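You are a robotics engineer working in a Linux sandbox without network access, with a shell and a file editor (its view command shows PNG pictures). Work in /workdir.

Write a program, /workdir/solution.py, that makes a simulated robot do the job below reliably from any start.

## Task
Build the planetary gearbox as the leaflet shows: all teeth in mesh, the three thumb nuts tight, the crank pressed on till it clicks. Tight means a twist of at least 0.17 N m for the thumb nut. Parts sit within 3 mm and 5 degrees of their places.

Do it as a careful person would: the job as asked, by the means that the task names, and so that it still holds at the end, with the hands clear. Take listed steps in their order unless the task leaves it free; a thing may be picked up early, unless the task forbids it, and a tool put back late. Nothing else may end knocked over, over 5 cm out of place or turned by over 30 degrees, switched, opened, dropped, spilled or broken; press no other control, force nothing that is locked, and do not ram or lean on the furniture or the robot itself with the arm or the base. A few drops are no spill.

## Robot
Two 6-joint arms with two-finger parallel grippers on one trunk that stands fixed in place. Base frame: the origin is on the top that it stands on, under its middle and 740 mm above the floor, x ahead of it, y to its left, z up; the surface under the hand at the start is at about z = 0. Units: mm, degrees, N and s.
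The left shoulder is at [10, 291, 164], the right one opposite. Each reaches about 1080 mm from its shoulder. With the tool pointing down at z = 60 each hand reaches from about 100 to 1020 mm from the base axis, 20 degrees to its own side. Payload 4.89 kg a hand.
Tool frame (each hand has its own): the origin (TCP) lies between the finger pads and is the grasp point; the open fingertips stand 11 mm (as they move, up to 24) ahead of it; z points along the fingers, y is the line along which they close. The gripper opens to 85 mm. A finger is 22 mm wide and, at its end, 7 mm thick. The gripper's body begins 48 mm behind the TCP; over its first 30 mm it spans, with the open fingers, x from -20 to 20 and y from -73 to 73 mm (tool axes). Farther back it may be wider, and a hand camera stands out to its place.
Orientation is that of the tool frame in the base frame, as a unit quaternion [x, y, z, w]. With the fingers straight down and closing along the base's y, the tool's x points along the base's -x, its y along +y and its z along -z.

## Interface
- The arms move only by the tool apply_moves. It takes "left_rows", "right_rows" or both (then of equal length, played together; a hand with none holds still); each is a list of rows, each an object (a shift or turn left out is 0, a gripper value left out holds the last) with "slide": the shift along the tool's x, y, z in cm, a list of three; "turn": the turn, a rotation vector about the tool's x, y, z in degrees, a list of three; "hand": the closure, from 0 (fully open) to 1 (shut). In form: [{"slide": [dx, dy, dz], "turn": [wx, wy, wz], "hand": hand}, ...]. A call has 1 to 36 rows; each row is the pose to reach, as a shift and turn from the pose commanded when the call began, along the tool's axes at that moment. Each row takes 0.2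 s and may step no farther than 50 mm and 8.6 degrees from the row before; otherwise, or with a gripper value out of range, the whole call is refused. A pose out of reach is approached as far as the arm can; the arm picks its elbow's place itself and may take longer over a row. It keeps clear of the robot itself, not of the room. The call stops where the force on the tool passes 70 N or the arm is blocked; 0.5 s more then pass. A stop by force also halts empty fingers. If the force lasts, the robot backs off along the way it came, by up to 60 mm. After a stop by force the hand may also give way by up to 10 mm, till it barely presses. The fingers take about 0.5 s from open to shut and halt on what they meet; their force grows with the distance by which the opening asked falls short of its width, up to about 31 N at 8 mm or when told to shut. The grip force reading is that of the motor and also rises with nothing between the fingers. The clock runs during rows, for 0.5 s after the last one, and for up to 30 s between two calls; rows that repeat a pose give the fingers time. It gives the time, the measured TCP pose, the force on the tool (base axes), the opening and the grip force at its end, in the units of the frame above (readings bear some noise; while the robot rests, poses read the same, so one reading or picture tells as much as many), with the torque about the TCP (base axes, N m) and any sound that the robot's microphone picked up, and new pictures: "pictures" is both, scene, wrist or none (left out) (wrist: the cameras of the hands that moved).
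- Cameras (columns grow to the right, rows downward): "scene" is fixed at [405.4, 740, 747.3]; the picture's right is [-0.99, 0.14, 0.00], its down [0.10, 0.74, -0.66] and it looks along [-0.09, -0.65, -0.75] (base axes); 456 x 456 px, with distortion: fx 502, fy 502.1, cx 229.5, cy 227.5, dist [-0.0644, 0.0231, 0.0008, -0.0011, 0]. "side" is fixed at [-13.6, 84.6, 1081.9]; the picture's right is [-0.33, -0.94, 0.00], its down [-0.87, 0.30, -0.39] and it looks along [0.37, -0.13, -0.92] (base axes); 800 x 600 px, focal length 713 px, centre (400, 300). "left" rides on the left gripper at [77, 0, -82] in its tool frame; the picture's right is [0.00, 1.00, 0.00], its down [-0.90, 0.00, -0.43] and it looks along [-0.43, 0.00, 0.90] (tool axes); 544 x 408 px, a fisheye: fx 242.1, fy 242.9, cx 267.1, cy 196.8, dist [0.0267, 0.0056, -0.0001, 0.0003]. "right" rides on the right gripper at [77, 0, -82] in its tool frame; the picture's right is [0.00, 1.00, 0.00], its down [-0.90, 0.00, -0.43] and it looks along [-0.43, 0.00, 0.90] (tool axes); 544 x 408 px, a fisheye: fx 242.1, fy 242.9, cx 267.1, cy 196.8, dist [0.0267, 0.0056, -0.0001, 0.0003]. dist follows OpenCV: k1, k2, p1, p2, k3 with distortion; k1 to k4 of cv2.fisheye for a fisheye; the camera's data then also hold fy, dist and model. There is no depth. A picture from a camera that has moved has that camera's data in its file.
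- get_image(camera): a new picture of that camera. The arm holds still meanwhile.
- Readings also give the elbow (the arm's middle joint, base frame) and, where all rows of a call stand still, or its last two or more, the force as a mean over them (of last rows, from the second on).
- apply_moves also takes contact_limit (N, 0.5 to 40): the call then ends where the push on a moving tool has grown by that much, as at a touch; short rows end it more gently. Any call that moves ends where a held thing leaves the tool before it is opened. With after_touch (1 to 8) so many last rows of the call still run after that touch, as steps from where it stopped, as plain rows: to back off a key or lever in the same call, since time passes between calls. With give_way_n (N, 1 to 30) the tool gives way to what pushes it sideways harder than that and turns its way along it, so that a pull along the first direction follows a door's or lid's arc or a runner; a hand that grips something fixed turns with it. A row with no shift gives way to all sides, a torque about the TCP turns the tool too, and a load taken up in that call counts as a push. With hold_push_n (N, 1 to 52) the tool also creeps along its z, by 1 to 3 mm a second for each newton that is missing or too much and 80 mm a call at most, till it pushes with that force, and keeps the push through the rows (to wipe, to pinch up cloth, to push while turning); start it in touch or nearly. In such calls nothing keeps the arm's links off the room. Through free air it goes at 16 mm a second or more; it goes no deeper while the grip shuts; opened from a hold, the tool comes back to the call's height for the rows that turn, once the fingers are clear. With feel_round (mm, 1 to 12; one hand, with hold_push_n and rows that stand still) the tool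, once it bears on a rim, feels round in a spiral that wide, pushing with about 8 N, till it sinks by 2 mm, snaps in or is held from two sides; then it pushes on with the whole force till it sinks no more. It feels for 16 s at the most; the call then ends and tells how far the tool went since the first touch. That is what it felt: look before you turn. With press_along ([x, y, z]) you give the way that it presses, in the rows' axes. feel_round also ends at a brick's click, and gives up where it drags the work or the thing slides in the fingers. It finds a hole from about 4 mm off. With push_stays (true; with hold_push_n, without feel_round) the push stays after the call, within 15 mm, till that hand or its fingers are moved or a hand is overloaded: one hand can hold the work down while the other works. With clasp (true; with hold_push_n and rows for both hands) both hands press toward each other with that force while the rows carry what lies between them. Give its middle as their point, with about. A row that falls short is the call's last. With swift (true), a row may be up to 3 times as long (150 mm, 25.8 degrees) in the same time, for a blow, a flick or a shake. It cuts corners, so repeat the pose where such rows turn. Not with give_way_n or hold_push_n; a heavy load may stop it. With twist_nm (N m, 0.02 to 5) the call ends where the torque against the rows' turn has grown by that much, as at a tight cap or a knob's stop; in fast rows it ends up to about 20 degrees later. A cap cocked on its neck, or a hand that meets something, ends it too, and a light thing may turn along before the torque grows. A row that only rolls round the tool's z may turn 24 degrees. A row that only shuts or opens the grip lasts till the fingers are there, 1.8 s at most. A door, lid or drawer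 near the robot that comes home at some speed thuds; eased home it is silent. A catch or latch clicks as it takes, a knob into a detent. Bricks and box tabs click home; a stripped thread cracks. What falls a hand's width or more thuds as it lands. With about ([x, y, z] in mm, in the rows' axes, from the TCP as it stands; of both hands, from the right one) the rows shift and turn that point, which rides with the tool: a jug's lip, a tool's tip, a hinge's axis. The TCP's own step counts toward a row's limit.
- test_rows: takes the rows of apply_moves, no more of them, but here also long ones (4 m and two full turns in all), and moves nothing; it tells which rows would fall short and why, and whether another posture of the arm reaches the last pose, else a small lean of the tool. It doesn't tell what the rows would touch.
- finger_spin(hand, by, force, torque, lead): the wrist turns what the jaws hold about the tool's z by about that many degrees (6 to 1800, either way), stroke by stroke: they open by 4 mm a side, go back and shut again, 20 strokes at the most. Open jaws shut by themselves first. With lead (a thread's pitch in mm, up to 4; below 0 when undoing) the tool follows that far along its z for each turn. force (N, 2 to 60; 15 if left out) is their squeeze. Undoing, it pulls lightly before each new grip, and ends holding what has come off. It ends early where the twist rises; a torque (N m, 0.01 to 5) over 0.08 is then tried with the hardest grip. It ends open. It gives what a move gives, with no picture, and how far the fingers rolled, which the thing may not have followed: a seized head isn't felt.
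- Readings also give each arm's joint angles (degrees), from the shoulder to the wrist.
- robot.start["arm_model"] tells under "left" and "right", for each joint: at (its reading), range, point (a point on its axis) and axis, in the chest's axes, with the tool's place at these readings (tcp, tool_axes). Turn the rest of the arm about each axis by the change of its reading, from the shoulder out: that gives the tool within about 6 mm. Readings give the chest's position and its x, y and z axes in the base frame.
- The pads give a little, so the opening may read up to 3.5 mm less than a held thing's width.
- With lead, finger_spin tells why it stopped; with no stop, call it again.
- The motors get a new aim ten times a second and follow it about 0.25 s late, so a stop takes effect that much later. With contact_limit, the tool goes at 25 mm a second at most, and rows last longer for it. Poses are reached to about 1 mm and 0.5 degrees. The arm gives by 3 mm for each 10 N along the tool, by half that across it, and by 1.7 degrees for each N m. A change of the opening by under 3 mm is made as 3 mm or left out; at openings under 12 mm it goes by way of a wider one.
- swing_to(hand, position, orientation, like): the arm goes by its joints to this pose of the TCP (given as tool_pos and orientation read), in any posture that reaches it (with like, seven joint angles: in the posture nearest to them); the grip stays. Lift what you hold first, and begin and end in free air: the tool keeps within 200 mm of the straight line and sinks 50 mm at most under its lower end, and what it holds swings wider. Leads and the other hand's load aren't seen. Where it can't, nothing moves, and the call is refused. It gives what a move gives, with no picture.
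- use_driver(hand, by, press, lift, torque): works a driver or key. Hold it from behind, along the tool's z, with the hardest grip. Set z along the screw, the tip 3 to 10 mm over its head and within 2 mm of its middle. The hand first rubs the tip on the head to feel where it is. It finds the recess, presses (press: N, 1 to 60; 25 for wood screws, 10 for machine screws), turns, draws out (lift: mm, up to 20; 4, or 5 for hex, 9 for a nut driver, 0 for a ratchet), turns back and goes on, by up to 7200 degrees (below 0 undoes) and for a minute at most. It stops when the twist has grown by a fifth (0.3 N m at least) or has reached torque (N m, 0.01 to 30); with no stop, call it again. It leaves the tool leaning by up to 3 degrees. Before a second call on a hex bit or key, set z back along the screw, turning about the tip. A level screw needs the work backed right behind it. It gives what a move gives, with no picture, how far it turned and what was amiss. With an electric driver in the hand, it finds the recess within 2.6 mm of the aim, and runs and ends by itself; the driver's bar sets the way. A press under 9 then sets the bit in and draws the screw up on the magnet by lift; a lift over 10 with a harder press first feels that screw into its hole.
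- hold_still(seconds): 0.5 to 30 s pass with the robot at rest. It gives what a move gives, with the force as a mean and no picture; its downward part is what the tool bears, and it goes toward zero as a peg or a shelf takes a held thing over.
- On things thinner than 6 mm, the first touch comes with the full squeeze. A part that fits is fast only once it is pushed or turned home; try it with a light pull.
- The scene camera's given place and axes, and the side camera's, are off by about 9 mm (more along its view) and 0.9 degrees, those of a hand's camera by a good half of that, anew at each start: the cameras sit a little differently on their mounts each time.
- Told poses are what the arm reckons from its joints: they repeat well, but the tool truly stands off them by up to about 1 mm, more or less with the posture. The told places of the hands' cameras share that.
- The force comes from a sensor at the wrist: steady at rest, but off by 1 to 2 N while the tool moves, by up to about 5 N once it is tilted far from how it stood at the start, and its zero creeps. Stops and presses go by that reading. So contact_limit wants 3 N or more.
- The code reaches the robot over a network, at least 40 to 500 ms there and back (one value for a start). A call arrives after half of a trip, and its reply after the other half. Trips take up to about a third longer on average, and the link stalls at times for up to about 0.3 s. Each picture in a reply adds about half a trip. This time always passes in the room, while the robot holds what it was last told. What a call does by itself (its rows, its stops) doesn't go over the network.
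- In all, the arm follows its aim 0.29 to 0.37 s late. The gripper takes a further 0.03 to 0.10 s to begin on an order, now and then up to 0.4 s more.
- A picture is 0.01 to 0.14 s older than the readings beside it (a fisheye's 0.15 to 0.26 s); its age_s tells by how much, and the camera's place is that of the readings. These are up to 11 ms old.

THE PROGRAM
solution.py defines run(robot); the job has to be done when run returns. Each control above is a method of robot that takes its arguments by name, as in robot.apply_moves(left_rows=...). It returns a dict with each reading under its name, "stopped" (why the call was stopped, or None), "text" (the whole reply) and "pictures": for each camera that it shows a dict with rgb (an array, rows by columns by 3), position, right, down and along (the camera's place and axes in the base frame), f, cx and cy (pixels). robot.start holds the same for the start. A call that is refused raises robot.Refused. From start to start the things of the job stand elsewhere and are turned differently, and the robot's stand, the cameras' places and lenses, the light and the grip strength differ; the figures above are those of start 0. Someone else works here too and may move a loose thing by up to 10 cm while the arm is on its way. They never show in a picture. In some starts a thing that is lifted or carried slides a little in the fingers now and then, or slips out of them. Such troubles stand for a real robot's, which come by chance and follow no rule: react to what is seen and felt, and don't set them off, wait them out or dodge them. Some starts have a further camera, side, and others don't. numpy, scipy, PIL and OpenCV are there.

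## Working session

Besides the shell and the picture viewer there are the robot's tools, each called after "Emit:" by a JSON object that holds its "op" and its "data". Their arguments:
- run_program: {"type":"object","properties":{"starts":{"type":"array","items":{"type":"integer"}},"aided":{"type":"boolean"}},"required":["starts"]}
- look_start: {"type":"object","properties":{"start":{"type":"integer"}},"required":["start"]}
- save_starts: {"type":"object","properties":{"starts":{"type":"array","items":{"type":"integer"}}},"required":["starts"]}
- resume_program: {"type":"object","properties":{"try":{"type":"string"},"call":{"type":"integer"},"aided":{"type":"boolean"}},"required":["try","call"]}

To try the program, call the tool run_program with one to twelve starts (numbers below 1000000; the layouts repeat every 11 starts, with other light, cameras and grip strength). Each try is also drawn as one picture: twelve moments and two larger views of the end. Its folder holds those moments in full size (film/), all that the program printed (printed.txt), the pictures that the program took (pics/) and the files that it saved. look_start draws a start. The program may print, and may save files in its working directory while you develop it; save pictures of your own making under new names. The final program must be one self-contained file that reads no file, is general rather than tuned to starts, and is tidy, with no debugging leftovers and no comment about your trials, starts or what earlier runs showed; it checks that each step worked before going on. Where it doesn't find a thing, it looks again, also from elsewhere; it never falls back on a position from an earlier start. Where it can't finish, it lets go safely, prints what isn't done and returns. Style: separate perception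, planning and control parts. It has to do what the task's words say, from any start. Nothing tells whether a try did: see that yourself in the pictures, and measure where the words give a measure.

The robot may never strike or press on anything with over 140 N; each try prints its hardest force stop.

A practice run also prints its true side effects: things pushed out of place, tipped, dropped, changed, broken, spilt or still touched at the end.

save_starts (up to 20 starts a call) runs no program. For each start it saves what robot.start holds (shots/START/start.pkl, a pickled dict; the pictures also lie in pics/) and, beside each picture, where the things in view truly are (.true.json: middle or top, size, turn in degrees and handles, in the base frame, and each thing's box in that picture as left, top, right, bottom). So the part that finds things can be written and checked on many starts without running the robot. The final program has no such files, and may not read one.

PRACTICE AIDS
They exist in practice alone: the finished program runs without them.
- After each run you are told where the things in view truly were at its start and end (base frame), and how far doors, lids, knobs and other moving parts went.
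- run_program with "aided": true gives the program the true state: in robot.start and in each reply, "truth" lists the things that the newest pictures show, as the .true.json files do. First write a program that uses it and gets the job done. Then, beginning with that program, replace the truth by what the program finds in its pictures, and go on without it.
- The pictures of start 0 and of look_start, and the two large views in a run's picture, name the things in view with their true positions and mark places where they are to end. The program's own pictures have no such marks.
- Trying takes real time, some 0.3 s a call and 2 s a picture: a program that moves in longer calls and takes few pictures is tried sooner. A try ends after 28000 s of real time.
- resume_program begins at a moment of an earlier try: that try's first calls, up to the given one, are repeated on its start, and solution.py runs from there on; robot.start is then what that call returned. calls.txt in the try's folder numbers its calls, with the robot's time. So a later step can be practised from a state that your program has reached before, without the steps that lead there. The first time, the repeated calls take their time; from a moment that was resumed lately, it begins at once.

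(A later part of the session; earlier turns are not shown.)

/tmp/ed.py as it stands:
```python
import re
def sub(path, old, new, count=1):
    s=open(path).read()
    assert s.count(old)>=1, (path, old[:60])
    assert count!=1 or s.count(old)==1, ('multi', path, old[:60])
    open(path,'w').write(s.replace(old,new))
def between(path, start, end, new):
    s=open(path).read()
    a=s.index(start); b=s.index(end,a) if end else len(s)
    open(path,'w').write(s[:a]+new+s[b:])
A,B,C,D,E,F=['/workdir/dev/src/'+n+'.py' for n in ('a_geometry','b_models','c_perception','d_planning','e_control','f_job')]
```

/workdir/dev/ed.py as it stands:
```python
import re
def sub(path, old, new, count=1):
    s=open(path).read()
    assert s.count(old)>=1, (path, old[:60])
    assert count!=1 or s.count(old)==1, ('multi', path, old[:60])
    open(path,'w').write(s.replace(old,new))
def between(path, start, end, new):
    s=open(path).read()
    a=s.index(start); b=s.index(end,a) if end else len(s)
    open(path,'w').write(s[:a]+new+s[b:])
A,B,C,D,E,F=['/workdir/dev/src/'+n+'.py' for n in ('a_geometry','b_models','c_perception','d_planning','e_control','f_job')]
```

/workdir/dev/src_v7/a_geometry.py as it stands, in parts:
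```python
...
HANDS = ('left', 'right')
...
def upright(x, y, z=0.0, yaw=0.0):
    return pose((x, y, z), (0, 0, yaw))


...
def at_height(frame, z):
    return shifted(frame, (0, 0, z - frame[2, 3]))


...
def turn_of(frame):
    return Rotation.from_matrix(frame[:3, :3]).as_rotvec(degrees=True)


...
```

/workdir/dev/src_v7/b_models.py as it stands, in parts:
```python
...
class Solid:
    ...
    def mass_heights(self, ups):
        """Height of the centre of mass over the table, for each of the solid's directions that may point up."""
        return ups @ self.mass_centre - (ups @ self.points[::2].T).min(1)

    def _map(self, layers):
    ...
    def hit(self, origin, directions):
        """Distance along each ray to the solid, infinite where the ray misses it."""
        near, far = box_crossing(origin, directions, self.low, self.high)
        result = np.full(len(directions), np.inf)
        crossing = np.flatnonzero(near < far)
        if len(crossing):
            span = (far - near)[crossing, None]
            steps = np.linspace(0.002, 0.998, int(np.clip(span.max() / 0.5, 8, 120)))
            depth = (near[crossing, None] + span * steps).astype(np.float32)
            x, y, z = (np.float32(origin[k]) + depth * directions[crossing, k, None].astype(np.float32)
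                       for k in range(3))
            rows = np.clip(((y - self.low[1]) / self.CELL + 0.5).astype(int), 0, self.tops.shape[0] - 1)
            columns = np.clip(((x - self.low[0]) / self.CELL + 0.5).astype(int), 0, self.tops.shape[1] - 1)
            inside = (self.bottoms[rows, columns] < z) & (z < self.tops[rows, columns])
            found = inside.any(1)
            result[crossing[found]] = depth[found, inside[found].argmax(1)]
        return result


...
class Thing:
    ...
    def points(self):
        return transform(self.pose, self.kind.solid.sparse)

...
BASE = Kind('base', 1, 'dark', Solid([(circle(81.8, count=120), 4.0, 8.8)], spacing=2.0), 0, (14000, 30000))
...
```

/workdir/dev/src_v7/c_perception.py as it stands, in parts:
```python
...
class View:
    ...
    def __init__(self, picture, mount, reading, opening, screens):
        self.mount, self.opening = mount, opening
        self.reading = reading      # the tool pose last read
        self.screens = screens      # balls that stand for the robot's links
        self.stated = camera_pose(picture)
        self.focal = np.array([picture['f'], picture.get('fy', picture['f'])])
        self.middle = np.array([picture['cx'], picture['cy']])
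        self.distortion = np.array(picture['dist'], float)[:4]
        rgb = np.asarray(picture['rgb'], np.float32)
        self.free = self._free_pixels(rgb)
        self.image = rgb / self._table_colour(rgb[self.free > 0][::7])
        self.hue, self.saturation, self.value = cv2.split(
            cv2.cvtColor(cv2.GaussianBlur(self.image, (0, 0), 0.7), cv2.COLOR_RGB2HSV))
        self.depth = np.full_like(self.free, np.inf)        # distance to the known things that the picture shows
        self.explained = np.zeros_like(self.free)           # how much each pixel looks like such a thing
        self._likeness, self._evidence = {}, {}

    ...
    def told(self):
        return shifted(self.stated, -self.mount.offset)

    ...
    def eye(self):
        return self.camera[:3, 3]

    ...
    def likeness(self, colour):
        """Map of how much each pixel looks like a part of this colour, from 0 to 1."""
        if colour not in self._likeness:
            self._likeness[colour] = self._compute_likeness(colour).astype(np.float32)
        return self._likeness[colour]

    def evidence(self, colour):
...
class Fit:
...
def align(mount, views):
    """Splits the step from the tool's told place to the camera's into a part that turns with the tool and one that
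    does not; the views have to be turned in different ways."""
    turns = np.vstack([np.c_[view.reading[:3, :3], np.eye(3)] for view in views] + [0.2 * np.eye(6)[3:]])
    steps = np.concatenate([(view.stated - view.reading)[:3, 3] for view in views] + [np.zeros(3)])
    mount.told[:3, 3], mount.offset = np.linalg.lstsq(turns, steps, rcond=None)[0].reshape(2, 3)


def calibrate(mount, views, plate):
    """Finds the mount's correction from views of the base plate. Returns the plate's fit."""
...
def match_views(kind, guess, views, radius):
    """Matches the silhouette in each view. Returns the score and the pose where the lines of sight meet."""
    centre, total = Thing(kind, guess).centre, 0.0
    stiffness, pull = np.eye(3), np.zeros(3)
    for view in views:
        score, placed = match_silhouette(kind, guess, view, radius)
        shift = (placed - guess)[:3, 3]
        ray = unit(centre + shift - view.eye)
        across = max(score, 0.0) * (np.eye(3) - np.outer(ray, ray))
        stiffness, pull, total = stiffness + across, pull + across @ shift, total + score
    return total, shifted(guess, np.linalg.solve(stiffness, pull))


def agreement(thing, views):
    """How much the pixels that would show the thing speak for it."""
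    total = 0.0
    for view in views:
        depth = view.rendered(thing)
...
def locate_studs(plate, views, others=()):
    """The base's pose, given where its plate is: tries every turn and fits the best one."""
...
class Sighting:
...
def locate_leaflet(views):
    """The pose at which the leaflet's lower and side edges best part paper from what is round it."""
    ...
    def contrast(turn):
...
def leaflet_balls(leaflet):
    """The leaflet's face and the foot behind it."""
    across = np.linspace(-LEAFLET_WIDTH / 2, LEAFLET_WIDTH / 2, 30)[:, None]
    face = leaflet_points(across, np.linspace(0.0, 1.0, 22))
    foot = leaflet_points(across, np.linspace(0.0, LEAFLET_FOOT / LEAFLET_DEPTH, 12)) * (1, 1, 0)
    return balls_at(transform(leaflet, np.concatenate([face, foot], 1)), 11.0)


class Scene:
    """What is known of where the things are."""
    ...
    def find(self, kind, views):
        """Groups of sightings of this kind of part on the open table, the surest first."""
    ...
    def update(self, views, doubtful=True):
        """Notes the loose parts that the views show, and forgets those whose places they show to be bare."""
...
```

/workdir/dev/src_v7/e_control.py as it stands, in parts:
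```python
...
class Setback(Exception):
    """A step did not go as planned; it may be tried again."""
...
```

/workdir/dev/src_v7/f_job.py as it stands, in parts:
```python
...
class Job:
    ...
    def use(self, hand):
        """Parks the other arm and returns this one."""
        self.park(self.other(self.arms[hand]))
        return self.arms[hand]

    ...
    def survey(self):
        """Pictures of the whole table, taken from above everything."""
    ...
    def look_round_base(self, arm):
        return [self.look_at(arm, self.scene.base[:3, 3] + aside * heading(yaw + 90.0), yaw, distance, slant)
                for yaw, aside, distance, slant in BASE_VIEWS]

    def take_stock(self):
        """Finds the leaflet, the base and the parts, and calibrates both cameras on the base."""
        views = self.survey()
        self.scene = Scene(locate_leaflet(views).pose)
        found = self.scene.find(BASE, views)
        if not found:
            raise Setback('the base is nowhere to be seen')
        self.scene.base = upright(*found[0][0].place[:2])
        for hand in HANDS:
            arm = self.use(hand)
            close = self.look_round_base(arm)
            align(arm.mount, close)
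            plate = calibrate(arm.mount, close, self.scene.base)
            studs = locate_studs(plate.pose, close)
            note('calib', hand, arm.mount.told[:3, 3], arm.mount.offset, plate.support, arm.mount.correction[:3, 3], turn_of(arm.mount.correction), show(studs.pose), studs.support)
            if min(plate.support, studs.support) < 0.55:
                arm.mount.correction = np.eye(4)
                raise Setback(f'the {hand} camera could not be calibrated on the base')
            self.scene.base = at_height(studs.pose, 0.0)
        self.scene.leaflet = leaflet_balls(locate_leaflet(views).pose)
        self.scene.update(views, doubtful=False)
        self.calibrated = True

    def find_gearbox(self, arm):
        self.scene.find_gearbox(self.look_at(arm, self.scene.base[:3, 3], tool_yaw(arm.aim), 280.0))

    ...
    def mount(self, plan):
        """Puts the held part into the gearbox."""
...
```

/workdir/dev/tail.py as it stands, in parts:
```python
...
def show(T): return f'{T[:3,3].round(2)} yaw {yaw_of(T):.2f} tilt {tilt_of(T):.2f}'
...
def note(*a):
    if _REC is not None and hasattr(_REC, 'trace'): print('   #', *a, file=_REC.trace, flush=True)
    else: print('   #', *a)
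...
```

Emit:
{"op": "run_program", "data": {"starts": [151,152,153,154,155,156,157,158,159,160,161,162]}}

```text
start 151: the program ran to its end; ended at 1664 s after 584 calls; force stops 0; side effects: none; picture: runs/026_start151/film.png
truly, at the start (base frame, mm): gearbox base middle [187.0, 119.0, 29.0], turned -88.0 degrees; ring gear middle [392.0, 294.0, 10.0], turned -75.0 degrees; planet carrier middle [205.0, 545.0, 14.0], turned 133.0 degrees; planet gear middle [439.0, 52.0, 12.0], turned 41.0 degrees; planet gear middle [449.0, 478.0, 12.0], turned -171.0 degrees; planet gear middle [326.0, 461.0, 12.0], turned 98.0 degrees; sun gear middle [260.0, 338.0, 26.0], turned -138.0 degrees; spacer middle [411.0, -87.0, 8.0], turned -14.0 degrees; spacer middle [302.0, 13.0, 8.0], turned 68.0 degrees; spacer middle [155.0, -38.0, 8.0], turned -28.0 degrees; bearing bridge middle [161.0, -145.0, 7.0], turned 91.0 degrees; thumb nut middle [379.0, -302.0, 7.0], turned -18.0 degrees; thumb nut middle [331.0, -192.0, 7.0], turned -106.0 degrees; thumb nut middle [305.0, -271.0, 7.0], turned 13.0 degrees; crank middle [351.0, -58.0, 10.0], turned 15.0 degrees; gearbox leaflet middle [629.0, 43.0, 133.0], turned -91.0 degrees
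truly, at the end (base frame, mm): gearbox base middle [189.0, 118.0, 29.0], turned -93.0 degrees; ring gear middle [195.0, 118.0, 20.0], turned -93.0 degrees; planet carrier middle [194.0, 126.0, 24.0], turned 147.0 degrees; planet gear middle [205.0, 86.0, 30.0], turned 27.0 degrees; planet gear middle [153.0, 120.0, 30.0], turned 175.0 degrees; planet gear middle [208.0, 148.0, 30.0], turned 86.0 degrees; sun gear middle [188.0, 117.0, 44.0], turned -137.0 degrees; spacer middle [157.0, 179.0, 37.0], turned -18.0 degrees; spacer middle [257.0, 114.0, 37.0], turned 63.0 degrees; spacer middle [151.0, 59.0, 37.0], turned -32.0 degrees; bearing bridge middle [178.0, 103.0, 52.0], turned 147.0 degrees; thumb nut middle [157.0, 179.0, 56.0], turned -58.0 degrees; thumb nut middle [151.0, 60.0, 56.0], turned -80.0 degrees; thumb nut middle [257.0, 114.0, 56.0], turned 37.0 degrees; crank middle [201.0, 129.0, 78.0], turned 43.0 degrees
Setback: the bearing bridge has slid in the fingers.
The gearbox is built.
calls 584 real 1752 cpu 214

start 152: the program ran to its end; ended at 1624 s after 623 calls; force stops 0; side effects: none; picture: runs/026_start152/film.png
truly, at the start (base frame, mm): gearbox base middle [278.0, -46.0, 29.0], turned 165.0 degrees; ring gear middle [375.0, 218.0, 10.0], turned 84.0 degrees; planet carrier middle [72.0, 113.0, 14.0], turned -92.0 degrees; planet gear middle [560.0, 214.0, 12.0], turned 147.0 degrees; planet gear middle [452.0, 43.0, 12.0], turned -157.0 degrees; planet gear middle [468.0, 431.0, 12.0], turned 29.0 degrees; sun gear middle [213.0, 246.0, 26.0], turned -85.0 degrees; spacer middle [105.0, -118.0, 8.0], turned 13.0 degrees; spacer middle [226.0, -338.0, 8.0], turned 45.0 degrees; spacer middle [453.0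, -147.0, 8.0], turned 0.0 degrees; bearing bridge middle [434.0, -409.0, 7.0], turned 178.0 degrees; thumb nut middle [177.0, -406.0, 7.0], turned -92.0 degrees; thumb nut middle [272.0, -190.0, 7.0], turned 95.0 degrees; thumb nut middle [220.0, -215.0, 7.0], turned -77.0 degrees; crank middle [306.0, -298.0, 10.0], turned -62.0 degrees; gearbox leaflet middle [611.0, -48.0, 133.0], turned -95.0 degrees
truly, at the end (base frame, mm): gearbox base middle [277.0, -47.0, 29.0], turned 164.0 degrees; ring gear middle [273.0, -42.0, 20.0], turned 43.0 degrees; planet carrier middle [269.0, -49.0, 24.0], turned -77.0 degrees; planet gear middle [302.0, -74.0, 30.0], turned 162.0 degrees; planet gear middle [288.0, -13.0, 30.0], turned -167.0 degrees; planet gear middle [243.0, -56.0, 30.0], turned 43.0 degrees; sun gear middle [278.0, -47.0, 44.0], turned -90.0 degrees; spacer middle [258.0, -113.0, 37.0], turned 12.0 degrees; spacer middle [229.0, 3.0, 37.0], turned 74.0 degrees; spacer middle [344.0, -31.0, 37.0], turned -4.0 degrees; bearing bridge middle [294.0, -43.0, 52.0], turned -76.0 degrees; thumb nut middle [229.0, 2.0, 56.0], turned -70.0 degrees; thumb nut middle [258.0, -114.0, 56.0], turned 125.0 degrees; thumb nut middle [344.0, -31.0, 56.0], turned -109.0 degrees; crank middle [295.0, -47.0, 78.0], turned 1.0 degrees
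Setback: the bearing bridge has slid in the fingers.
The gearbox is built.
calls 623 real 1771 cpu 247

start 153: the program ran to its end; ended at 2157 s after 632 calls; force stops 0; side effects: none; picture: runs/026_start153/film.png
truly, at the start (base frame, mm): gearbox base middle [245.0, -60.0, 29.0], turned 0.0 degrees; ring gear middle [181.0, 174.0, 10.0], turned 74.0 degrees; planet carrier middle [502.0, 414.0, 14.0], turned 119.0 degrees; planet gear middle [403.0, -90.0, 12.0], turned 169.0 degrees; planet gear middle [419.0, 136.0, 12.0], turned -122.0 degrees; planet gear middle [395.0, 330.0, 12.0], turned 26.0 degrees; sun gear middle [318.0, 319.0, 26.0], turned 125.0 degrees; spacer middle [404.0, 2.0, 8.0], turned -87.0 degrees; spacer middle [193.0, -356.0, 8.0], turned 127.0 degrees; spacer middle [281.0, -255.0, 8.0], turned -144.0 degrees; bearing bridge middle [421.0, -250.0, 7.0], turned -99.0 degrees; thumb nut middle [498.0, -130.0, 7.0], turned -134.0 degrees; thumb nut middle [244.0, -346.0, 7.0], turned 9.0 degrees; thumb nut middle [419.0, -366.0, 7.0], turned -13.0 degrees; crank middle [97.0, -283.0, 10.0], turned -48.0 degrees; gearbox leaflet middle [634.0, -30.0, 133.0], turned -90.0 degrees
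truly, at the end (base frame, mm): gearbox base middle [244.0, -63.0, 29.0], turned -1.0 degrees; ring gear middle [238.0, -66.0, 20.0], turned 120.0 degrees; planet carrier middle [252.0, -59.0, 24.0], turned 118.0 degrees; planet gear middle [275.0, -46.0, 30.0], turned -178.0 degrees; planet gear middle [214.0, -44.0, 30.0], turned -118.0 degrees; planet gear middle [243.0, -99.0, 30.0], turned 32.0 degrees; sun gear middle [244.0, -62.0, 44.0], turned 131.0 degrees; spacer middle [303.0, -98.0, 37.0], turned -89.0 degrees; spacer middle [246.0, 6.0, 37.0], turned 126.0 degrees; spacer middle [184.0, -96.0, 37.0], turned -144.0 degrees; bearing bridge middle [259.0, -72.0, 52.0], turned -121.0 degrees; thumb nut middle [303.0, -98.0, 56.0], turned -104.0 degrees; thumb nut middle [184.0, -96.0, 56.0], turned 138.0 degrees; thumb nut middle [245.0, 6.0, 56.0], turned -46.0 degrees; crank middle [257.0, -51.0, 78.0], turned 42.0 degrees
Setback: the planet gear does not go down onto its seat.
Setback: the thumb nut is not where it was.
The gearbox is built.
calls 632 real 1981 cpu 261

start 154: the program did not end by itself; ended at 127 s after 66 calls; force stops 0; side effects: none; picture: runs/026_start154/film.png
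truly, at the start (base frame, mm): gearbox base middle [270.0, -40.0, 29.0], turned -129.0 degrees; ring gear middle [228.0, 211.0, 10.0], turned -87.0 degrees; planet carrier middle [278.0, 391.0, 14.0], turned 121.0 degrees; planet gear middle [364.0, 120.0, 12.0], turned 125.0 degrees; planet gear middle [458.0, -52.0, 12.0], turned 120.0 degrees; planet gear middle [425.0, 222.0, 12.0], turned -76.0 degrees; sun gear middle [483.0, 331.0, 26.0], turned 122.0 degrees; spacer middle [277.0, -308.0, 8.0], turned -152.0 degrees; spacer middle [439.0, -453.0, 8.0], turned -97.0 degrees; spacer middle [230.0, -285.0, 8.0], turned -114.0 degrees; bearing bridge middle [374.0, -323.0, 7.0], turned 96.0 degrees; thumb nut middle [457.0, 53.0, 7.0], turned 112.0 degrees; thumb nut middle [235.0, -406.0, 7.0], turned 118.0 degrees; thumb nut middle [453.0, -155.0, 7.0], turned -26.0 degrees; crank middle [197.0, -214.0, 10.0], turned -153.0 degrees; gearbox leaflet middle [624.0, -52.0, 133.0], turned -86.0 degrees
truly, at the end (base frame, mm): gearbox base middle [270.0, -40.0, 29.0], turned -129.0 degrees; ring gear middle [228.0, 211.0, 10.0], turned -87.0 degrees; planet carrier middle [278.0, 391.0, 14.0], turned 121.0 degrees; planet gear middle [364.0, 120.0, 12.0], turned 125.0 degrees; planet gear middle [458.0, -52.0, 12.0], turned 120.0 degrees; planet gear middle [425.0, 222.0, 12.0], turned -76.0 degrees; sun gear middle [483.0, 331.0, 26.0], turned 122.0 degrees; spacer middle [277.0, -308.0, 8.0], turned -152.0 degrees; spacer middle [439.0, -453.0, 8.0], turned -97.0 degrees; spacer middle [230.0, -285.0, 8.0], turned -114.0 degrees; bearing bridge middle [374.0, -323.0, 7.0], turned 96.0 degrees; thumb nut middle [457.0, 53.0, 7.0], turned 112.0 degrees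; thumb nut middle [235.0, -406.0, 7.0], turned 118.0 degrees; thumb nut middle [453.0, -155.0, 7.0], turned -26.0 degrees; crank middle [197.0, -214.0, 10.0], turned -153.0 degrees; gearbox leaflet middle [624.0, -52.0, 133.0], turned -86.0 degrees

start 155: the program ran to its end; ended at 2005 s after 617 calls; force stops 0; side effects: none; picture: runs/026_start155/film.png
truly, at the start (base frame, mm): gearbox base middle [297.0, 93.0, 29.0], turned -81.0 degrees; ring gear middle [318.0, 296.0, 10.0], turned -87.0 degrees; planet carrier middle [259.0, 439.0, 14.0], turned -177.0 degrees; planet gear middle [443.0, 202.0, 12.0], turned -74.0 degrees; planet gear middle [397.0, 573.0, 12.0], turned -151.0 degrees; planet gear middle [474.0, 449.0, 12.0], turned -26.0 degrees; sun gear middle [97.0, 139.0, 26.0], turned -119.0 degrees; spacer middle [168.0, 9.0, 8.0], turned -35.0 degrees; spacer middle [193.0, -33.0, 8.0], turned -40.0 degrees; spacer middle [205.0, -280.0, 8.0], turned -159.0 degrees; bearing bridge middle [395.0, -122.0, 7.0], turned 23.0 degrees; thumb nut middle [241.0, -171.0, 7.0], turned 52.0 degrees; thumb nut middle [349.0, -310.0, 7.0], turned -73.0 degrees; thumb nut middle [464.0, 138.0, 7.0], turned -150.0 degrees; crank middle [380.0, -391.0, 10.0], turned 157.0 degrees; gearbox leaflet middle [634.0, 70.0, 133.0], turned -90.0 degrees
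truly, at the end (base frame, mm): gearbox base middle [297.0, 98.0, 29.0], turned -83.0 degrees; ring gear middle [304.0, 99.0, 20.0], turned -84.0 degrees; planet carrier middle [301.0, 107.0, 24.0], turned 158.0 degrees; planet gear middle [311.0, 131.0, 30.0], turned -87.0 degrees; planet gear middle [262.0, 93.0, 30.0], turned -148.0 degrees; planet gear middle [319.0, 70.0, 30.0], turned -58.0 degrees; sun gear middle [297.0, 99.0, 44.0], turned -122.0 degrees; spacer middle [269.0, 34.0, 37.0], turned -38.0 degrees; spacer middle [256.0, 153.0, 37.0], turned -42.0 degrees; spacer middle [366.0, 106.0, 37.0], turned -159.0 degrees; bearing bridge middle [287.0, 112.0, 52.0], turned 37.0 degrees; thumb nut middle [270.0, 35.0, 56.0], turned 65.0 degrees; thumb nut middle [255.0, 154.0, 56.0], turned 56.0 degrees; thumb nut middle [365.0, 107.0, 56.0], turned -175.0 degrees; crank middle [306.0, 113.0, 78.0], turned 59.0 degrees
Setback: the ring gear has slid in the fingers.
Setback: a part slipped out of the left hand.
The gearbox is built.
calls 617 real 1940 cpu 217

start 156: the program ran to its end; ended at 1500 s after 554 calls; force stops 0; side effects: none; picture: runs/026_start156/film.png
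truly, at the start (base frame, mm): gearbox base middle [286.0, 29.0, 29.0], turned 96.0 degrees; ring gear middle [229.0, 219.0, 10.0], turned 94.0 degrees; planet carrier middle [395.0, 258.0, 14.0], turned 64.0 degrees; planet gear middle [239.0, 347.0, 12.0], turned -83.0 degrees; planet gear middle [382.0, -108.0, 12.0], turned -96.0 degrees; planet gear middle [87.0, 159.0, 12.0], turned 147.0 degrees; sun gear middle [360.0, 459.0, 26.0], turned -45.0 degrees; spacer middle [334.0, -128.0, 8.0], turned 94.0 degrees; spacer middle [432.0, 37.0, 8.0], turned 136.0 degrees; spacer middle [228.0, -397.0, 8.0], turned -13.0 degrees; bearing bridge middle [306.0, -238.0, 7.0], turned 89.0 degrees; thumb nut middle [123.0, -194.0, 7.0], turned -144.0 degrees; thumb nut middle [441.0, 136.0, 7.0], turned -61.0 degrees; thumb nut middle [152.0, 16.0, 7.0], turned -47.0 degrees; crank middle [452.0, -340.0, 10.0], turned -29.0 degrees; gearbox leaflet middle [594.0, -2.0, 133.0], turned -90.0 degrees
truly, at the end (base frame, mm): gearbox base middle [285.0, 32.0, 29.0], turned 92.0 degrees; ring gear middle [278.0, 31.0, 20.0], turned 92.0 degrees; planet carrier middle [294.0, 32.0, 24.0], turned 93.0 degrees; planet gear middle [321.0, 34.0, 30.0], turned -91.0 degrees; planet gear middle [269.0, -1.0, 30.0], turned -92.0 degrees; planet gear middle [265.0, 61.0, 30.0], turned 149.0 degrees; sun gear middle [285.0, 32.0, 44.0], turned -36.0 degrees; spacer middle [216.0, 29.0, 37.0], turned 89.0 degrees; spacer middle [321.0, -28.0, 37.0], turned 133.0 degrees; spacer middle [317.0, 92.0, 37.0], turned 12.0 degrees; bearing bridge middle [268.0, 31.0, 52.0], turned 92.0 degrees; thumb nut middle [321.0, -27.0, 56.0], turned -57.0 degrees; thumb nut middle [317.0,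 92.0, 56.0], turned -91.0 degrees; thumb nut middle [216.0, 29.0, 56.0], turned 40.0 degrees; crank middle [275.0, 18.0, 78.0], turned -125.0 degrees
The gearbox is built.
calls 554 real 1552 cpu 193

start 157: the program ran to its end; ended at 1588 s after 653 calls; force stops 0; side effects: none; picture: runs/026_start157/film.png
truly, at the start (base frame, mm): gearbox base middle [315.0, -33.0, 29.0], turned -89.0 degrees; ring gear middle [137.0, 168.0, 10.0], turned 164.0 degrees; planet carrier middle [222.0, 475.0, 14.0], turned 86.0 degrees; planet gear middle [406.0, 149.0, 12.0], turned 2.0 degrees; planet gear middle [451.0, 79.0, 12.0], turned 80.0 degrees; planet gear middle [322.0, 253.0, 12.0], turned 174.0 degrees; sun gear middle [245.0, 322.0, 26.0], turned -156.0 degrees; spacer middle [473.0, -400.0, 8.0], turned -125.0 degrees; spacer middle [187.0, -13.0, 8.0], turned 15.0 degrees; spacer middle [464.0, -102.0, 8.0], turned -171.0 degrees; bearing bridge middle [380.0, -289.0, 7.0], turned -4.0 degrees; thumb nut middle [237.0, -280.0, 7.0], turned -30.0 degrees; thumb nut middle [104.0, -214.0, 7.0], turned -133.0 degrees; thumb nut middle [176.0, -157.0, 7.0], turned 162.0 degrees; crank middle [259.0, -421.0, 10.0], turned 150.0 degrees; gearbox leaflet middle [614.0, -36.0, 133.0], turned -90.0 degrees
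truly, at the end (base frame, mm): gearbox base middle [311.0, -40.0, 29.0], turned -95.0 degrees; ring gear middle [307.0, -46.0, 20.0], turned 145.0 degrees; planet carrier middle [315.0, -49.0, 24.0], turned 24.0 degrees; planet gear middle [275.0, -37.0, 30.0], turned -3.0 degrees; planet gear middle [332.0, -12.0, 30.0], turned 87.0 degrees; planet gear middle [326.0, -73.0, 30.0], turned 177.0 degrees; sun gear middle [311.0, -40.0, 44.0], turned -174.0 degrees; spacer middle [271.0, -97.0, 37.0], turned -130.0 degrees; spacer middle [282.0, 22.0, 37.0], turned 13.0 degrees; spacer middle [380.0, -47.0, 37.0], turned -179.0 degrees; bearing bridge middle [303.0, -24.0, 52.0], turned 25.0 degrees; thumb nut middle [379.0, -47.0, 56.0], turned 20.0 degrees; thumb nut middle [282.0, 22.0, 56.0], turned -84.0 degrees; thumb nut middle [271.0, -97.0, 56.0], turned 118.0 degrees; crank middle [328.0, -39.0, 78.0], turned 6.0 degrees
Setback: the ring gear has slid in the fingers.
Setback: a part slipped out of the right hand.
The gearbox is built.
calls 653 real 1824 cpu 268

start 158: the program ran to its end; ended at 1977 s after 603 calls; force stops 0; side effects: none; picture: runs/026_start158/film.png
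truly, at the start (base frame, mm): gearbox base middle [207.0, -31.0, 29.0], turned 177.0 degrees; ring gear middle [94.0, 180.0, 10.0], turned -42.0 degrees; planet carrier middle [182.0, 520.0, 14.0], turned -103.0 degrees; planet gear middle [375.0, -86.0, 12.0], turned 158.0 degrees; planet gear middle [385.0, 118.0, 12.0], turned -60.0 degrees; planet gear middle [490.0, 498.0, 12.0], turned -35.0 degrees; sun gear middle [200.0, 382.0, 26.0], turned -93.0 degrees; spacer middle [400.0, -28.0, 8.0], turned -3.0 degrees; spacer middle [421.0, -190.0, 8.0], turned -180.0 degrees; spacer middle [366.0, -253.0, 8.0], turned -128.0 degrees; bearing bridge middle [343.0, -357.0, 7.0], turned -92.0 degrees; thumb nut middle [216.0, -334.0, 7.0], turned 98.0 degrees; thumb nut middle [302.0, -154.0, 7.0], turned 158.0 degrees; thumb nut middle [195.0, -268.0, 7.0], turned -162.0 degrees; crank middle [294.0, -237.0, 10.0], turned -93.0 degrees; gearbox leaflet middle [571.0, 73.0, 133.0], turned -93.0 degrees
truly, at the end (base frame, mm): gearbox base middle [207.0, -31.0, 29.0], turned 174.0 degrees; ring gear middle [213.0, -28.0, 20.0], turned -66.0 degrees; planet carrier middle [199.0, -35.0, 24.0], turned -65.0 degrees; planet gear middle [236.0, -52.0, 30.0], turned 141.0 degrees; planet gear middle [210.0, 5.0, 30.0], turned -69.0 degrees; planet gear middle [174.0, -46.0, 30.0], turned -40.0 degrees; sun gear middle [207.0, -31.0, 44.0], turned -104.0 degrees; spacer middle [270.0, -3.0, 37.0], turned -7.0 degrees; spacer middle [200.0, -100.0, 37.0], turned 175.0 degrees; spacer middle [152.0, 10.0, 37.0], turned -134.0 degrees; bearing bridge middle [222.0, -24.0, 52.0], turned -66.0 degrees; thumb nut middle [151.0, 10.0, 56.0], turned -22.0 degrees; thumb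 nut middle [199.0, -100.0, 56.0], turned 178.0 degrees; thumb nut middle [270.0, -4.0, 56.0], turned -105.0 degrees; crank middle [202.0, -47.0, 78.0], turned -104.0 degrees
The gearbox is built.
calls 603 real 1909 cpu 243

start 159: the program ran to its end; ended at 1494 s after 598 calls; force stops 0; side effects: none; picture: runs/026_start159/film.png
truly, at the start (base frame, mm): gearbox base middle [386.0, -71.0, 29.0], turned 122.0 degrees; ring gear middle [351.0, 331.0, 10.0], turned -91.0 degrees; planet carrier middle [103.0, 177.0, 14.0], turned -132.0 degrees; planet gear middle [464.0, 391.0, 12.0], turned 165.0 degrees; planet gear middle [468.0, 205.0, 12.0], turned -173.0 degrees; planet gear middle [221.0, 463.0, 12.0], turned 58.0 degrees; sun gear middle [411.0, 134.0, 26.0], turned -35.0 degrees; spacer middle [195.0, -263.0, 8.0], turned 12.0 degrees; spacer middle [249.0, 222.0, 8.0], turned 19.0 degrees; spacer middle [250.0, -191.0, 8.0], turned -93.0 degrees; bearing bridge middle [404.0, -318.0, 7.0], turned -79.0 degrees; thumb nut middle [227.0, -55.0, 7.0], turned -50.0 degrees; thumb nut middle [160.0, -28.0, 7.0], turned -167.0 degrees; thumb nut middle [234.0, 113.0, 7.0], turned 171.0 degrees; crank middle [140.0, -207.0, 10.0], turned 28.0 degrees; gearbox leaflet middle [634.0, 70.0, 133.0], turned -90.0 degrees
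truly, at the end (base frame, mm): gearbox base middle [384.0, -72.0, 29.0], turned 120.0 degrees; ring gear middle [390.0, -76.0, 20.0], turned -119.0 degrees; planet carrier middle [376.0, -68.0, 24.0], turned -119.0 degrees; planet gear middle [353.0, -54.0, 30.0], turned 151.0 degrees; planet gear middle [415.0, -54.0, 30.0], turned -180.0 degrees; planet gear middle [385.0, -108.0, 30.0], turned 62.0 degrees; sun gear middle [385.0, -72.0, 44.0], turned -44.0 degrees; spacer middle [444.0, -106.0, 37.0], turned 11.0 degrees; spacer middle [384.0, -3.0, 37.0], turned 17.0 degrees; spacer middle [325.0, -107.0, 37.0], turned -95.0 degrees; bearing bridge middle [400.0, -80.0, 52.0], turned -120.0 degrees; thumb nut middle [325.0, -107.0, 56.0], turned -28.0 degrees; thumb nut middle [384.0, -3.0, 56.0], turned 161.0 degrees; thumb nut middle [444.0, -106.0, 56.0], turned 149.0 degrees; crank middle [396.0, -60.0, 78.0], turned 46.0 degrees
Setback: the ring gear has slid in the fingers.
The gearbox is built.
calls 598 real 1647 cpu 215

start 160: the program ran to its end; ended at 1537 s after 621 calls; force stops 0; side effects: none; picture: runs/026_start160/film.png
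truly, at the start (base frame, mm): gearbox base middle [276.0, 0.0, 29.0], turned -79.0 degrees; ring gear middle [329.0, 190.0, 10.0], turned -91.0 degrees; planet carrier middle [543.0, 327.0, 14.0], turned -92.0 degrees; planet gear middle [447.0, 141.0, 12.0], turned 99.0 degrees; planet gear middle [490.0, 408.0, 12.0], turned 177.0 degrees; planet gear middle [206.0, 167.0, 12.0], turned 3.0 degrees; sun gear middle [139.0, 118.0, 26.0], turned 171.0 degrees; spacer middle [429.0, -234.0, 8.0], turned -4.0 degrees; spacer middle [244.0, -127.0, 8.0], turned 141.0 degrees; spacer middle [120.0, -139.0, 8.0], turned -7.0 degrees; bearing bridge middle [381.0, -357.0, 7.0], turned -72.0 degrees; thumb nut middle [313.0, -169.0, 7.0], turned -113.0 degrees; thumb nut middle [449.0, -45.0, 7.0], turned -118.0 degrees; thumb nut middle [401.0, -140.0, 7.0], turned 125.0 degrees; crank middle [245.0, -285.0, 10.0], turned -121.0 degrees; gearbox leaflet middle [616.0, 10.0, 133.0], turned -83.0 degrees
truly, at the end (base frame, mm): gearbox base middle [280.0, 0.0, 29.0], turned -85.0 degrees; ring gear middle [287.0, 0.0, 20.0], turned -85.0 degrees; planet carrier middle [271.0, -1.0, 24.0], turned -86.0 degrees; planet gear middle [300.0, -30.0, 30.0], turned 98.0 degrees; planet gear middle [245.0, -3.0, 30.0], turned 159.0 degrees; planet gear middle [296.0, 32.0, 30.0], turned 8.0 degrees; sun gear middle [280.0, 0.0, 44.0], turned 163.0 degrees; spacer middle [349.0, 5.0, 37.0], turned -9.0 degrees; spacer middle [251.0, -63.0, 37.0], turned 139.0 degrees; spacer middle [241.0, 56.0, 37.0], turned -11.0 degrees; bearing bridge middle [297.0, 2.0, 52.0], turned -85.0 degrees; thumb nut middle [251.0, -63.0, 56.0], turned 92.0 degrees; thumb nut middle [349.0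, 5.0, 56.0], turned -149.0 degrees; thumb nut middle [241.0, 56.0, 56.0], turned 163.0 degrees; crank middle [264.0, 5.0, 78.0], turned 163.0 degrees
Setback: the planet gear has slid in the fingers.
Setback: a part slipped out of the right hand.
Setback: a part slipped out of the right hand.
The gearbox is built.
calls 621 real 1732 cpu 243

start 161: the program ran to its end; ended at 1698 s after 569 calls; force stops 0; side effects: none; picture: runs/026_start161/film.png
truly, at the start (base frame, mm): gearbox base middle [225.0, -78.0, 29.0], turned 25.0 degrees; ring gear middle [372.0, 151.0, 10.0], turned -88.0 degrees; planet carrier middle [551.0, 256.0, 14.0], turned 153.0 degrees; planet gear middle [505.0, 367.0, 12.0], turned 150.0 degrees; planet gear middle [386.0, -117.0, 12.0], turned 95.0 degrees; planet gear middle [359.0, 294.0, 12.0], turned -78.0 degrees; sun gear middle [201.0, 250.0, 26.0], turned 30.0 degrees; spacer middle [348.0, -300.0, 8.0], turned 71.0 degrees; spacer middle [228.0, -330.0, 8.0], turned -178.0 degrees; spacer middle [220.0, -385.0, 8.0], turned 20.0 degrees; bearing bridge middle [437.0, -422.0, 7.0], turned 123.0 degrees; thumb nut middle [438.0, -235.0, 7.0], turned 154.0 degrees; thumb nut middle [388.0, -36.0, 7.0], turned -105.0 degrees; thumb nut middle [292.0, -402.0, 7.0], turned 51.0 degrees; crank middle [178.0, -294.0, 10.0], turned 93.0 degrees; gearbox leaflet middle [640.0, -109.0, 133.0], turned -90.0 degrees
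truly, at the end (base frame, mm): gearbox base middle [224.0, -84.0, 29.0], turned 23.0 degrees; ring gear middle [231.0, -84.0, 20.0], turned -96.0 degrees; planet carrier middle [229.0, -76.0, 24.0], turned 144.0 degrees; planet gear middle [188.0, -79.0, 30.0], turned 144.0 degrees; planet gear middle [239.0, -116.0, 30.0], turned 85.0 degrees; planet gear middle [245.0, -55.0, 30.0], turned -95.0 degrees; sun gear middle [224.0, -84.0, 44.0], turned 38.0 degrees; spacer middle [292.0, -92.0, 37.0], turned 73.0 degrees; spacer middle [183.0, -139.0, 37.0], turned -153.0 degrees; spacer middle [197.0, -21.0, 37.0], turned 47.0 degrees; bearing bridge middle [214.0, -98.0, 52.0], turned 143.0 degrees; thumb nut middle [183.0, -139.0, 56.0], turned 126.0 degrees; thumb nut middle [292.0, -92.0, 56.0], turned -110.0 degrees; thumb nut middle [197.0, -20.0, 56.0], turned 144.0 degrees; crank middle [238.0, -73.0, 78.0], turned 38.0 degrees
The gearbox is built.
calls 569 real 1783 cpu 239

start 162: the program ran to its end; ended at 2105 s after 601 calls; force stops 0; side effects: none; picture: runs/026_start162/film.png
truly, at the start (base frame, mm): gearbox base middle [187.0, 119.0, 29.0], turned -88.0 degrees; ring gear middle [392.0, 294.0, 10.0], turned -75.0 degrees; planet carrier middle [205.0, 545.0, 14.0], turned 133.0 degrees; planet gear middle [439.0, 52.0, 12.0], turned 41.0 degrees; planet gear middle [449.0, 478.0, 12.0], turned -171.0 degrees; planet gear middle [326.0, 461.0, 12.0], turned 98.0 degrees; sun gear middle [260.0, 338.0, 26.0], turned -138.0 degrees; spacer middle [411.0, -87.0, 8.0], turned -14.0 degrees; spacer middle [302.0, 13.0, 8.0], turned 68.0 degrees; spacer middle [155.0, -38.0, 8.0], turned -28.0 degrees; bearing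 bridge middle [161.0, -145.0, 7.0], turned 91.0 degrees; thumb nut middle [379.0, -302.0, 7.0], turned -18.0 degrees; thumb nut middle [331.0, -192.0, 7.0], turned -106.0 degrees; thumb nut middle [305.0, -271.0, 7.0], turned 13.0 degrees; crank middle [351.0, -58.0, 10.0], turned 15.0 degrees; gearbox leaflet middle [629.0, 43.0, 133.0], turned -91.0 degrees
truly, at the end (base frame, mm): gearbox base middle [192.0, 113.0, 29.0], turned -97.0 degrees; ring gear middle [199.0, 113.0, 20.0], turned -97.0 degrees; planet carrier middle [198.0, 121.0, 24.0], turned 143.0 degrees; planet gear middle [206.0, 81.0, 30.0], turned 25.0 degrees; planet gear middle [157.0, 118.0, 30.0], turned 173.0 degrees; planet gear middle [215.0, 142.0, 30.0], turned 83.0 degrees; sun gear middle [192.0, 113.0, 44.0], turned -145.0 degrees; spacer middle [165.0, 177.0, 37.0], turned -24.0 degrees; spacer middle [261.0, 105.0, 37.0], turned 60.0 degrees; spacer middle [151.0, 58.0, 37.0], turned -36.0 degrees; bearing bridge middle [182.0, 99.0, 52.0], turned 143.0 degrees; thumb nut middle [165.0, 177.0, 56.0], turned -47.0 degrees; thumb nut middle [151.0, 58.0, 56.0], turned -120.0 degrees; thumb nut middle [261.0, 105.0, 56.0], turned 48.0 degrees; crank middle [206.0, 123.0, 78.0], turned 35.0 degrees
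Setback: the planet gear is not where it was.
The gearbox is built.
calls 601 real 1937 cpu 240
```

```bash
cd /workdir; ls -la runs/026_start154 | head -20; cat runs/026_start154/printed.txt; tail -12 runs/026_start154/trace.txt | cut -c1-250; tail -5 runs/026_start154/calls.txt; free -g; nproc; dmesg 2>/dev/null | tail -5; cat /sys/fs/cgroup/memory.max /sys/fs/cgroup/memory.events /sys/fs/cgroup/memory.peak 2>/dev/null
```

```text
total 1292
drwxr-xr-x  4 agent agent    4096 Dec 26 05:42 .
drwxr-xr-x 93 agent agent    4096 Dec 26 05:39 ..
-rw-r--r--  1 agent agent    1382 Jan  1  1970 calls.txt
drwxr-xr-x  2 agent agent    4096 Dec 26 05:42 film
-rw-r--r--  1 agent agent 1164093 Jan  1  1970 film.png
drwxr-xr-x  2 agent agent    4096 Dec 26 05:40 pics
-rw-r--r--  1 agent agent       0 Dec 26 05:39 printed.txt
-rw-r--r--  1 agent agent  126096 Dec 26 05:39 solution.py
-rw-r--r--  1 agent agent    5373 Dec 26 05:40 trace.txt
56 apply_moves {'right_rows': 11} t=110.8 p=[261.5, 43.8, 117.8] F=[0.9, 0.5, 0.0] M=[-0.07, 0.13, -0.01] w=85.2 g=0.0  
57 get_image {'camera': 'right'}  
58 test_rows {'right_rows': 18}  every row is in reach
59 apply_moves {'right_rows': 20} t=117.1 p=[300.4, -40.6, 91.1] F=[0.2, 0.1, 0.4] M=[-0.04, 0.04, 0.01] w=85.2 g=0.0  
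60 get_image {'camera': 'right'}  
61 test_rows {'right_rows': 9}  every row is in reach
62 apply_moves {'right_rows': 11} t=121.6 p=[261.3, -94.1, 114.6] F=[0.7, 0.4, 0.2] M=[-0.06, 0.1, -0.01] w=85.2 g=0.1  
63 get_image {'camera': 'right'}  
64 test_rows {'right_rows': 9}  every row is in reach
65 apply_moves {'right_rows': 11} t=126.0 p=[261.8, -124.6, 118.2] F=[1.0, 0.4, -0.2] M=[-0.07, 0.12, 0.01] w=85.2 g=0.1  
66 get_image {'camera': 'right'}  
   # calib right [ 76.86   0.13 -81.65] [ 0.48 -0.49  0.03] 0.9713024282560706 [ 4.56 -0.3  -0.06] [-0.07 -0.36  0.08] [270.11 -40.12   0.27] yaw -9.14 tilt 0.01 0.8109700815956482
62 121.6 s apply_moves
63 122.0 s get_image
64 122.7 s test_rows
65 126.0 s apply_moves
66 126.5 s get_image
               total        used        free      shared  buff/cache   available
Mem:               3           0           2           0           0           3
Swap:              0           0           0
2
```

```bash
cd /workdir && python - <<'E'
exec(open('/workdir/dev/ed.py').read())
sub(C,"""        self.depth = np.full_like(self.free, np.inf)        # distance to the known things that the picture shows
        self.explained = np.zeros_like(self.free)           # how much each pixel looks like such a thing
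""","""        self.depth = np.broadcast_to(np.inf, self.free.shape)       # distance to the known things in the picture
        self.explained = 0.0                                        # how much each pixel looks like such a thing
""")
sub(C,"""        if colour not in self._likeness:
            self._likeness[colour] =""","""        if colour not in self._likeness:
            if len(self._likeness) >= 3:        # to save memory
                self._likeness.clear()
            self._likeness[colour] =""")
sub(C,"""        return total

    turns = np.arange(-25.0, 25.1, 1.0)
    scores = np.array([contrast(turn) for turn in turns])[:, :-40, 70:-70]
    turn, row, column = np.unravel_index(scores.argmax(), scores.shape)
    return Fit(upright(xs[row], ys[column + 70], 0, turns[turn]), float(scores.max()) / (0.4 * len(edge)), len(edge))
""","""        return total[:-40, 70:-70]

    turn = max(np.arange(-25.0, 25.1, 1.0), key=lambda turn: contrast(turn).max())
    scores = contrast(turn)
    row, column = np.unravel_index(scores.argmax(), scores.shape)
    return upright(xs[row], ys[column + 70], 0, turn)
""")
between(F,"    def take_stock(self):","    def find_gearbox(self, arm):",'''    def calibrate_camera(self, arm):
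        """Calibrates a hand's camera on the bare base, and measures the base with it."""
        views = self.look_round_base(arm)
        align(arm.mount, views)
        plate = calibrate(arm.mount, views, self.scene.base)
        studs = locate_studs(plate.pose, views)
        note('calib', arm.hand, arm.mount.told[:3, 3], arm.mount.offset, plate.support, arm.mount.correction[:3, 3], turn_of(arm.mount.correction), show(studs.pose), studs.support)
        if min(plate.support, studs.support) < 0.55:
            arm.mount.correction = np.eye(4)
            raise Setback(f'the {arm.hand} camera could not be calibrated on the base')
        self.scene.base = at_height(studs.pose, 0.0)

    def take_stock(self):
        """Finds the leaflet, the base and the parts, and calibrates both cameras."""
        views = self.survey()
        self.scene = Scene(locate_leaflet(views))
        found = self.scene.find(BASE, views)
        if not found:
            raise Setback('the base is nowhere to be seen')
        self.scene.base = upright(*found[0][0].place[:2])
        for hand in HANDS:
            self.calibrate_camera(self.use(hand))
        self.scene.leaflet = leaflet_balls(locate_leaflet(views))
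        self.scene.update(views, doubtful=False)
        self.calibrated = True

''')
E
grep -n "def take_stock\|def find_gearbox\|def calibrate_camera" dev/src/f_job.py; python dev/off/replay.py 026_start157 | grep -v "gap [3-9]\.\|gap 1[0-9]"
```

```text
171:    def calibrate_camera(self, arm):
183:    def take_stock(self):
197:    def find_gearbox(self, arm):
log (93, 93)
imported 93 1.2
0 get_image rss 95 peak 110 cpu 1 gap 0.0
9 apply_moves rss 120 peak 120 cpu 2 gap 0.1
13 apply_moves rss 131 peak 131 cpu 2 gap 0.1
18 apply_moves rss 143 peak 143 cpu 2 gap 0.1
22 apply_moves rss 156 peak 156 cpu 2 gap 0.1
26 apply_moves rss 169 peak 169 cpu 2 gap 0.1
27 test_rows rss 192 peak 192 cpu 3 gap 1.0
30 test_rows rss 202 peak 202 cpu 4 gap 0.1
36 test_rows rss 216 peak 216 cpu 4 gap 0.1
42 test_rows rss 228 peak 228 cpu 4 gap 0.1
45 test_rows rss 211 peak 253 cpu 5 gap 1.4
Setback: the ring gear has slid in the fingers.
100 test_rows rss 229 peak 300 cpu 24 gap 0.2
200 apply_moves rss 232 peak 300 cpu 61 gap 0.0
300 get_image rss 232 peak 300 cpu 106 gap 0.0
400 apply_moves rss 232 peak 300 cpu 137 gap 0.0
500 apply_moves rss 232 peak 300 cpu 183 gap 0.0
Setback: a part slipped out of the right hand.
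600 apply_moves rss 233 peak 300 cpu 208 gap 0.0
The gearbox is built.
end 233 300 cpu 220
```

```bash
cd /workdir && cat > /tmp/mem.py <<'E'
import sys,tracemalloc,functools
src=open('/workdir/dev/off/replay.py').read()
src=src.replace("try: G['run'](Robot())","""
import types,inspect
BEST={}
def wrap_(name,f):
    @functools.wraps(f)
    def g(*a,**k):
        c0=tracemalloc.get_traced_memory()[0]; tracemalloc.reset_peak(); r=f(*a,**k); p=tracemalloc.get_traced_memory()[1]
        BEST[name]=max(BEST.get(name,(0,0)),((p-c0)>>20,p>>20)); return r
    return g
for n in ['locate_leaflet','match_silhouette','find_edges','fallen_poses','free_places','seatings','strange_spots','leaflet_balls','agreement']: G[n]=wrap_(n,G[n])
for c,n in [('Solid','hit'),('View','__init__'),('View','rendered'),('Scene','find'),('Room','gap'),('View','_compute_likeness'),('Scene','hiding_places')]: setattr(G[c],n,wrap_(c+n,getattr(G[c],n)))
tracemalloc.start()
import atexit; atexit.register(lambda: print(BEST))
try: G['run'](Robot())""")
exec(src)
E
python /tmp/mem.py 026_start157 130 | tail -3
```

```text
ends/differs at 130
end 253 324 cpu 48
{'View__init__': (11, 129), 'View_compute_likeness': (19, 146), 'locate_leaflet': (20, 82), 'leaflet_balls': (0, 87), 'Scenefind': (20, 91), 'Roomgap': (3, 17), 'Solidhit': (56, 96), 'find_edges': (4, 24), 'match_silhouette': (6, 16), 'fallen_poses': (71, 107), 'seatings': (1, 14), 'Viewrendered': (58, 96), 'agreement': (59, 96)}
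```

```bash
cd /workdir && python - <<'E'
exec(open('/workdir/dev/ed.py').read())
sub(B,"""        return ups @ self.mass_centre - (ups @ self.points[::2].T).min(1)
""","""        offsets = self.mass_centre - self.points[::2]
        return np.array([(offsets @ up).max() for up in ups])
""")
sub(B,"""        crossing = np.flatnonzero(near < far)
        if len(crossing):
            span = (far - near)[crossing, None]
""","""        candidates = np.flatnonzero(near < far)
        for first in range(0, len(candidates), 2000):
            crossing = candidates[first:first + 2000]
            span = (far - near)[crossing, None]
""")
E
python dev/off/replay.py 026_start157 | grep -v "gap [3-9]\.\|gap 1[0-9]"; python dev/off/replay.py 026_start160 | tail -4
```

```text
log (93, 93)
imported 93 1.0
0 get_image rss 95 peak 110 cpu 1 gap 0.0
9 apply_moves rss 120 peak 120 cpu 1 gap 0.1
13 apply_moves rss 132 peak 132 cpu 1 gap 0.1
18 apply_moves rss 145 peak 145 cpu 2 gap 0.1
22 apply_moves rss 158 peak 158 cpu 2 gap 0.1
26 apply_moves rss 170 peak 170 cpu 2 gap 0.1
27 test_rows rss 193 peak 193 cpu 3 gap 1.2
30 test_rows rss 203 peak 203 cpu 3 gap 0.1
36 test_rows rss 217 peak 217 cpu 4 gap 0.1
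42 test_rows rss 229 peak 229 cpu 4 gap 0.1
45 test_rows rss 219 peak 254 cpu 5 gap 1.2
Setback: the ring gear has slid in the fingers.
100 test_rows rss 216 peak 256 cpu 21 gap 0.1
200 apply_moves rss 218 peak 256 cpu 44 gap 0.0
300 get_image rss 177 peak 256 cpu 77 gap 0.0
400 apply_moves rss 177 peak 256 cpu 102 gap 0.0
500 apply_moves rss 177 peak 256 cpu 140 gap 0.0
Setback: a part slipped out of the right hand.
600 apply_moves rss 183 peak 256 cpu 160 gap 0.0
The gearbox is built.
end 183 256 cpu 172
582 test_rows rss 227 peak 254 cpu 151 gap 3.4
600 get_image rss 227 peak 254 cpu 154 gap 0.0
The gearbox is built.
end 227 254 cpu 159
```

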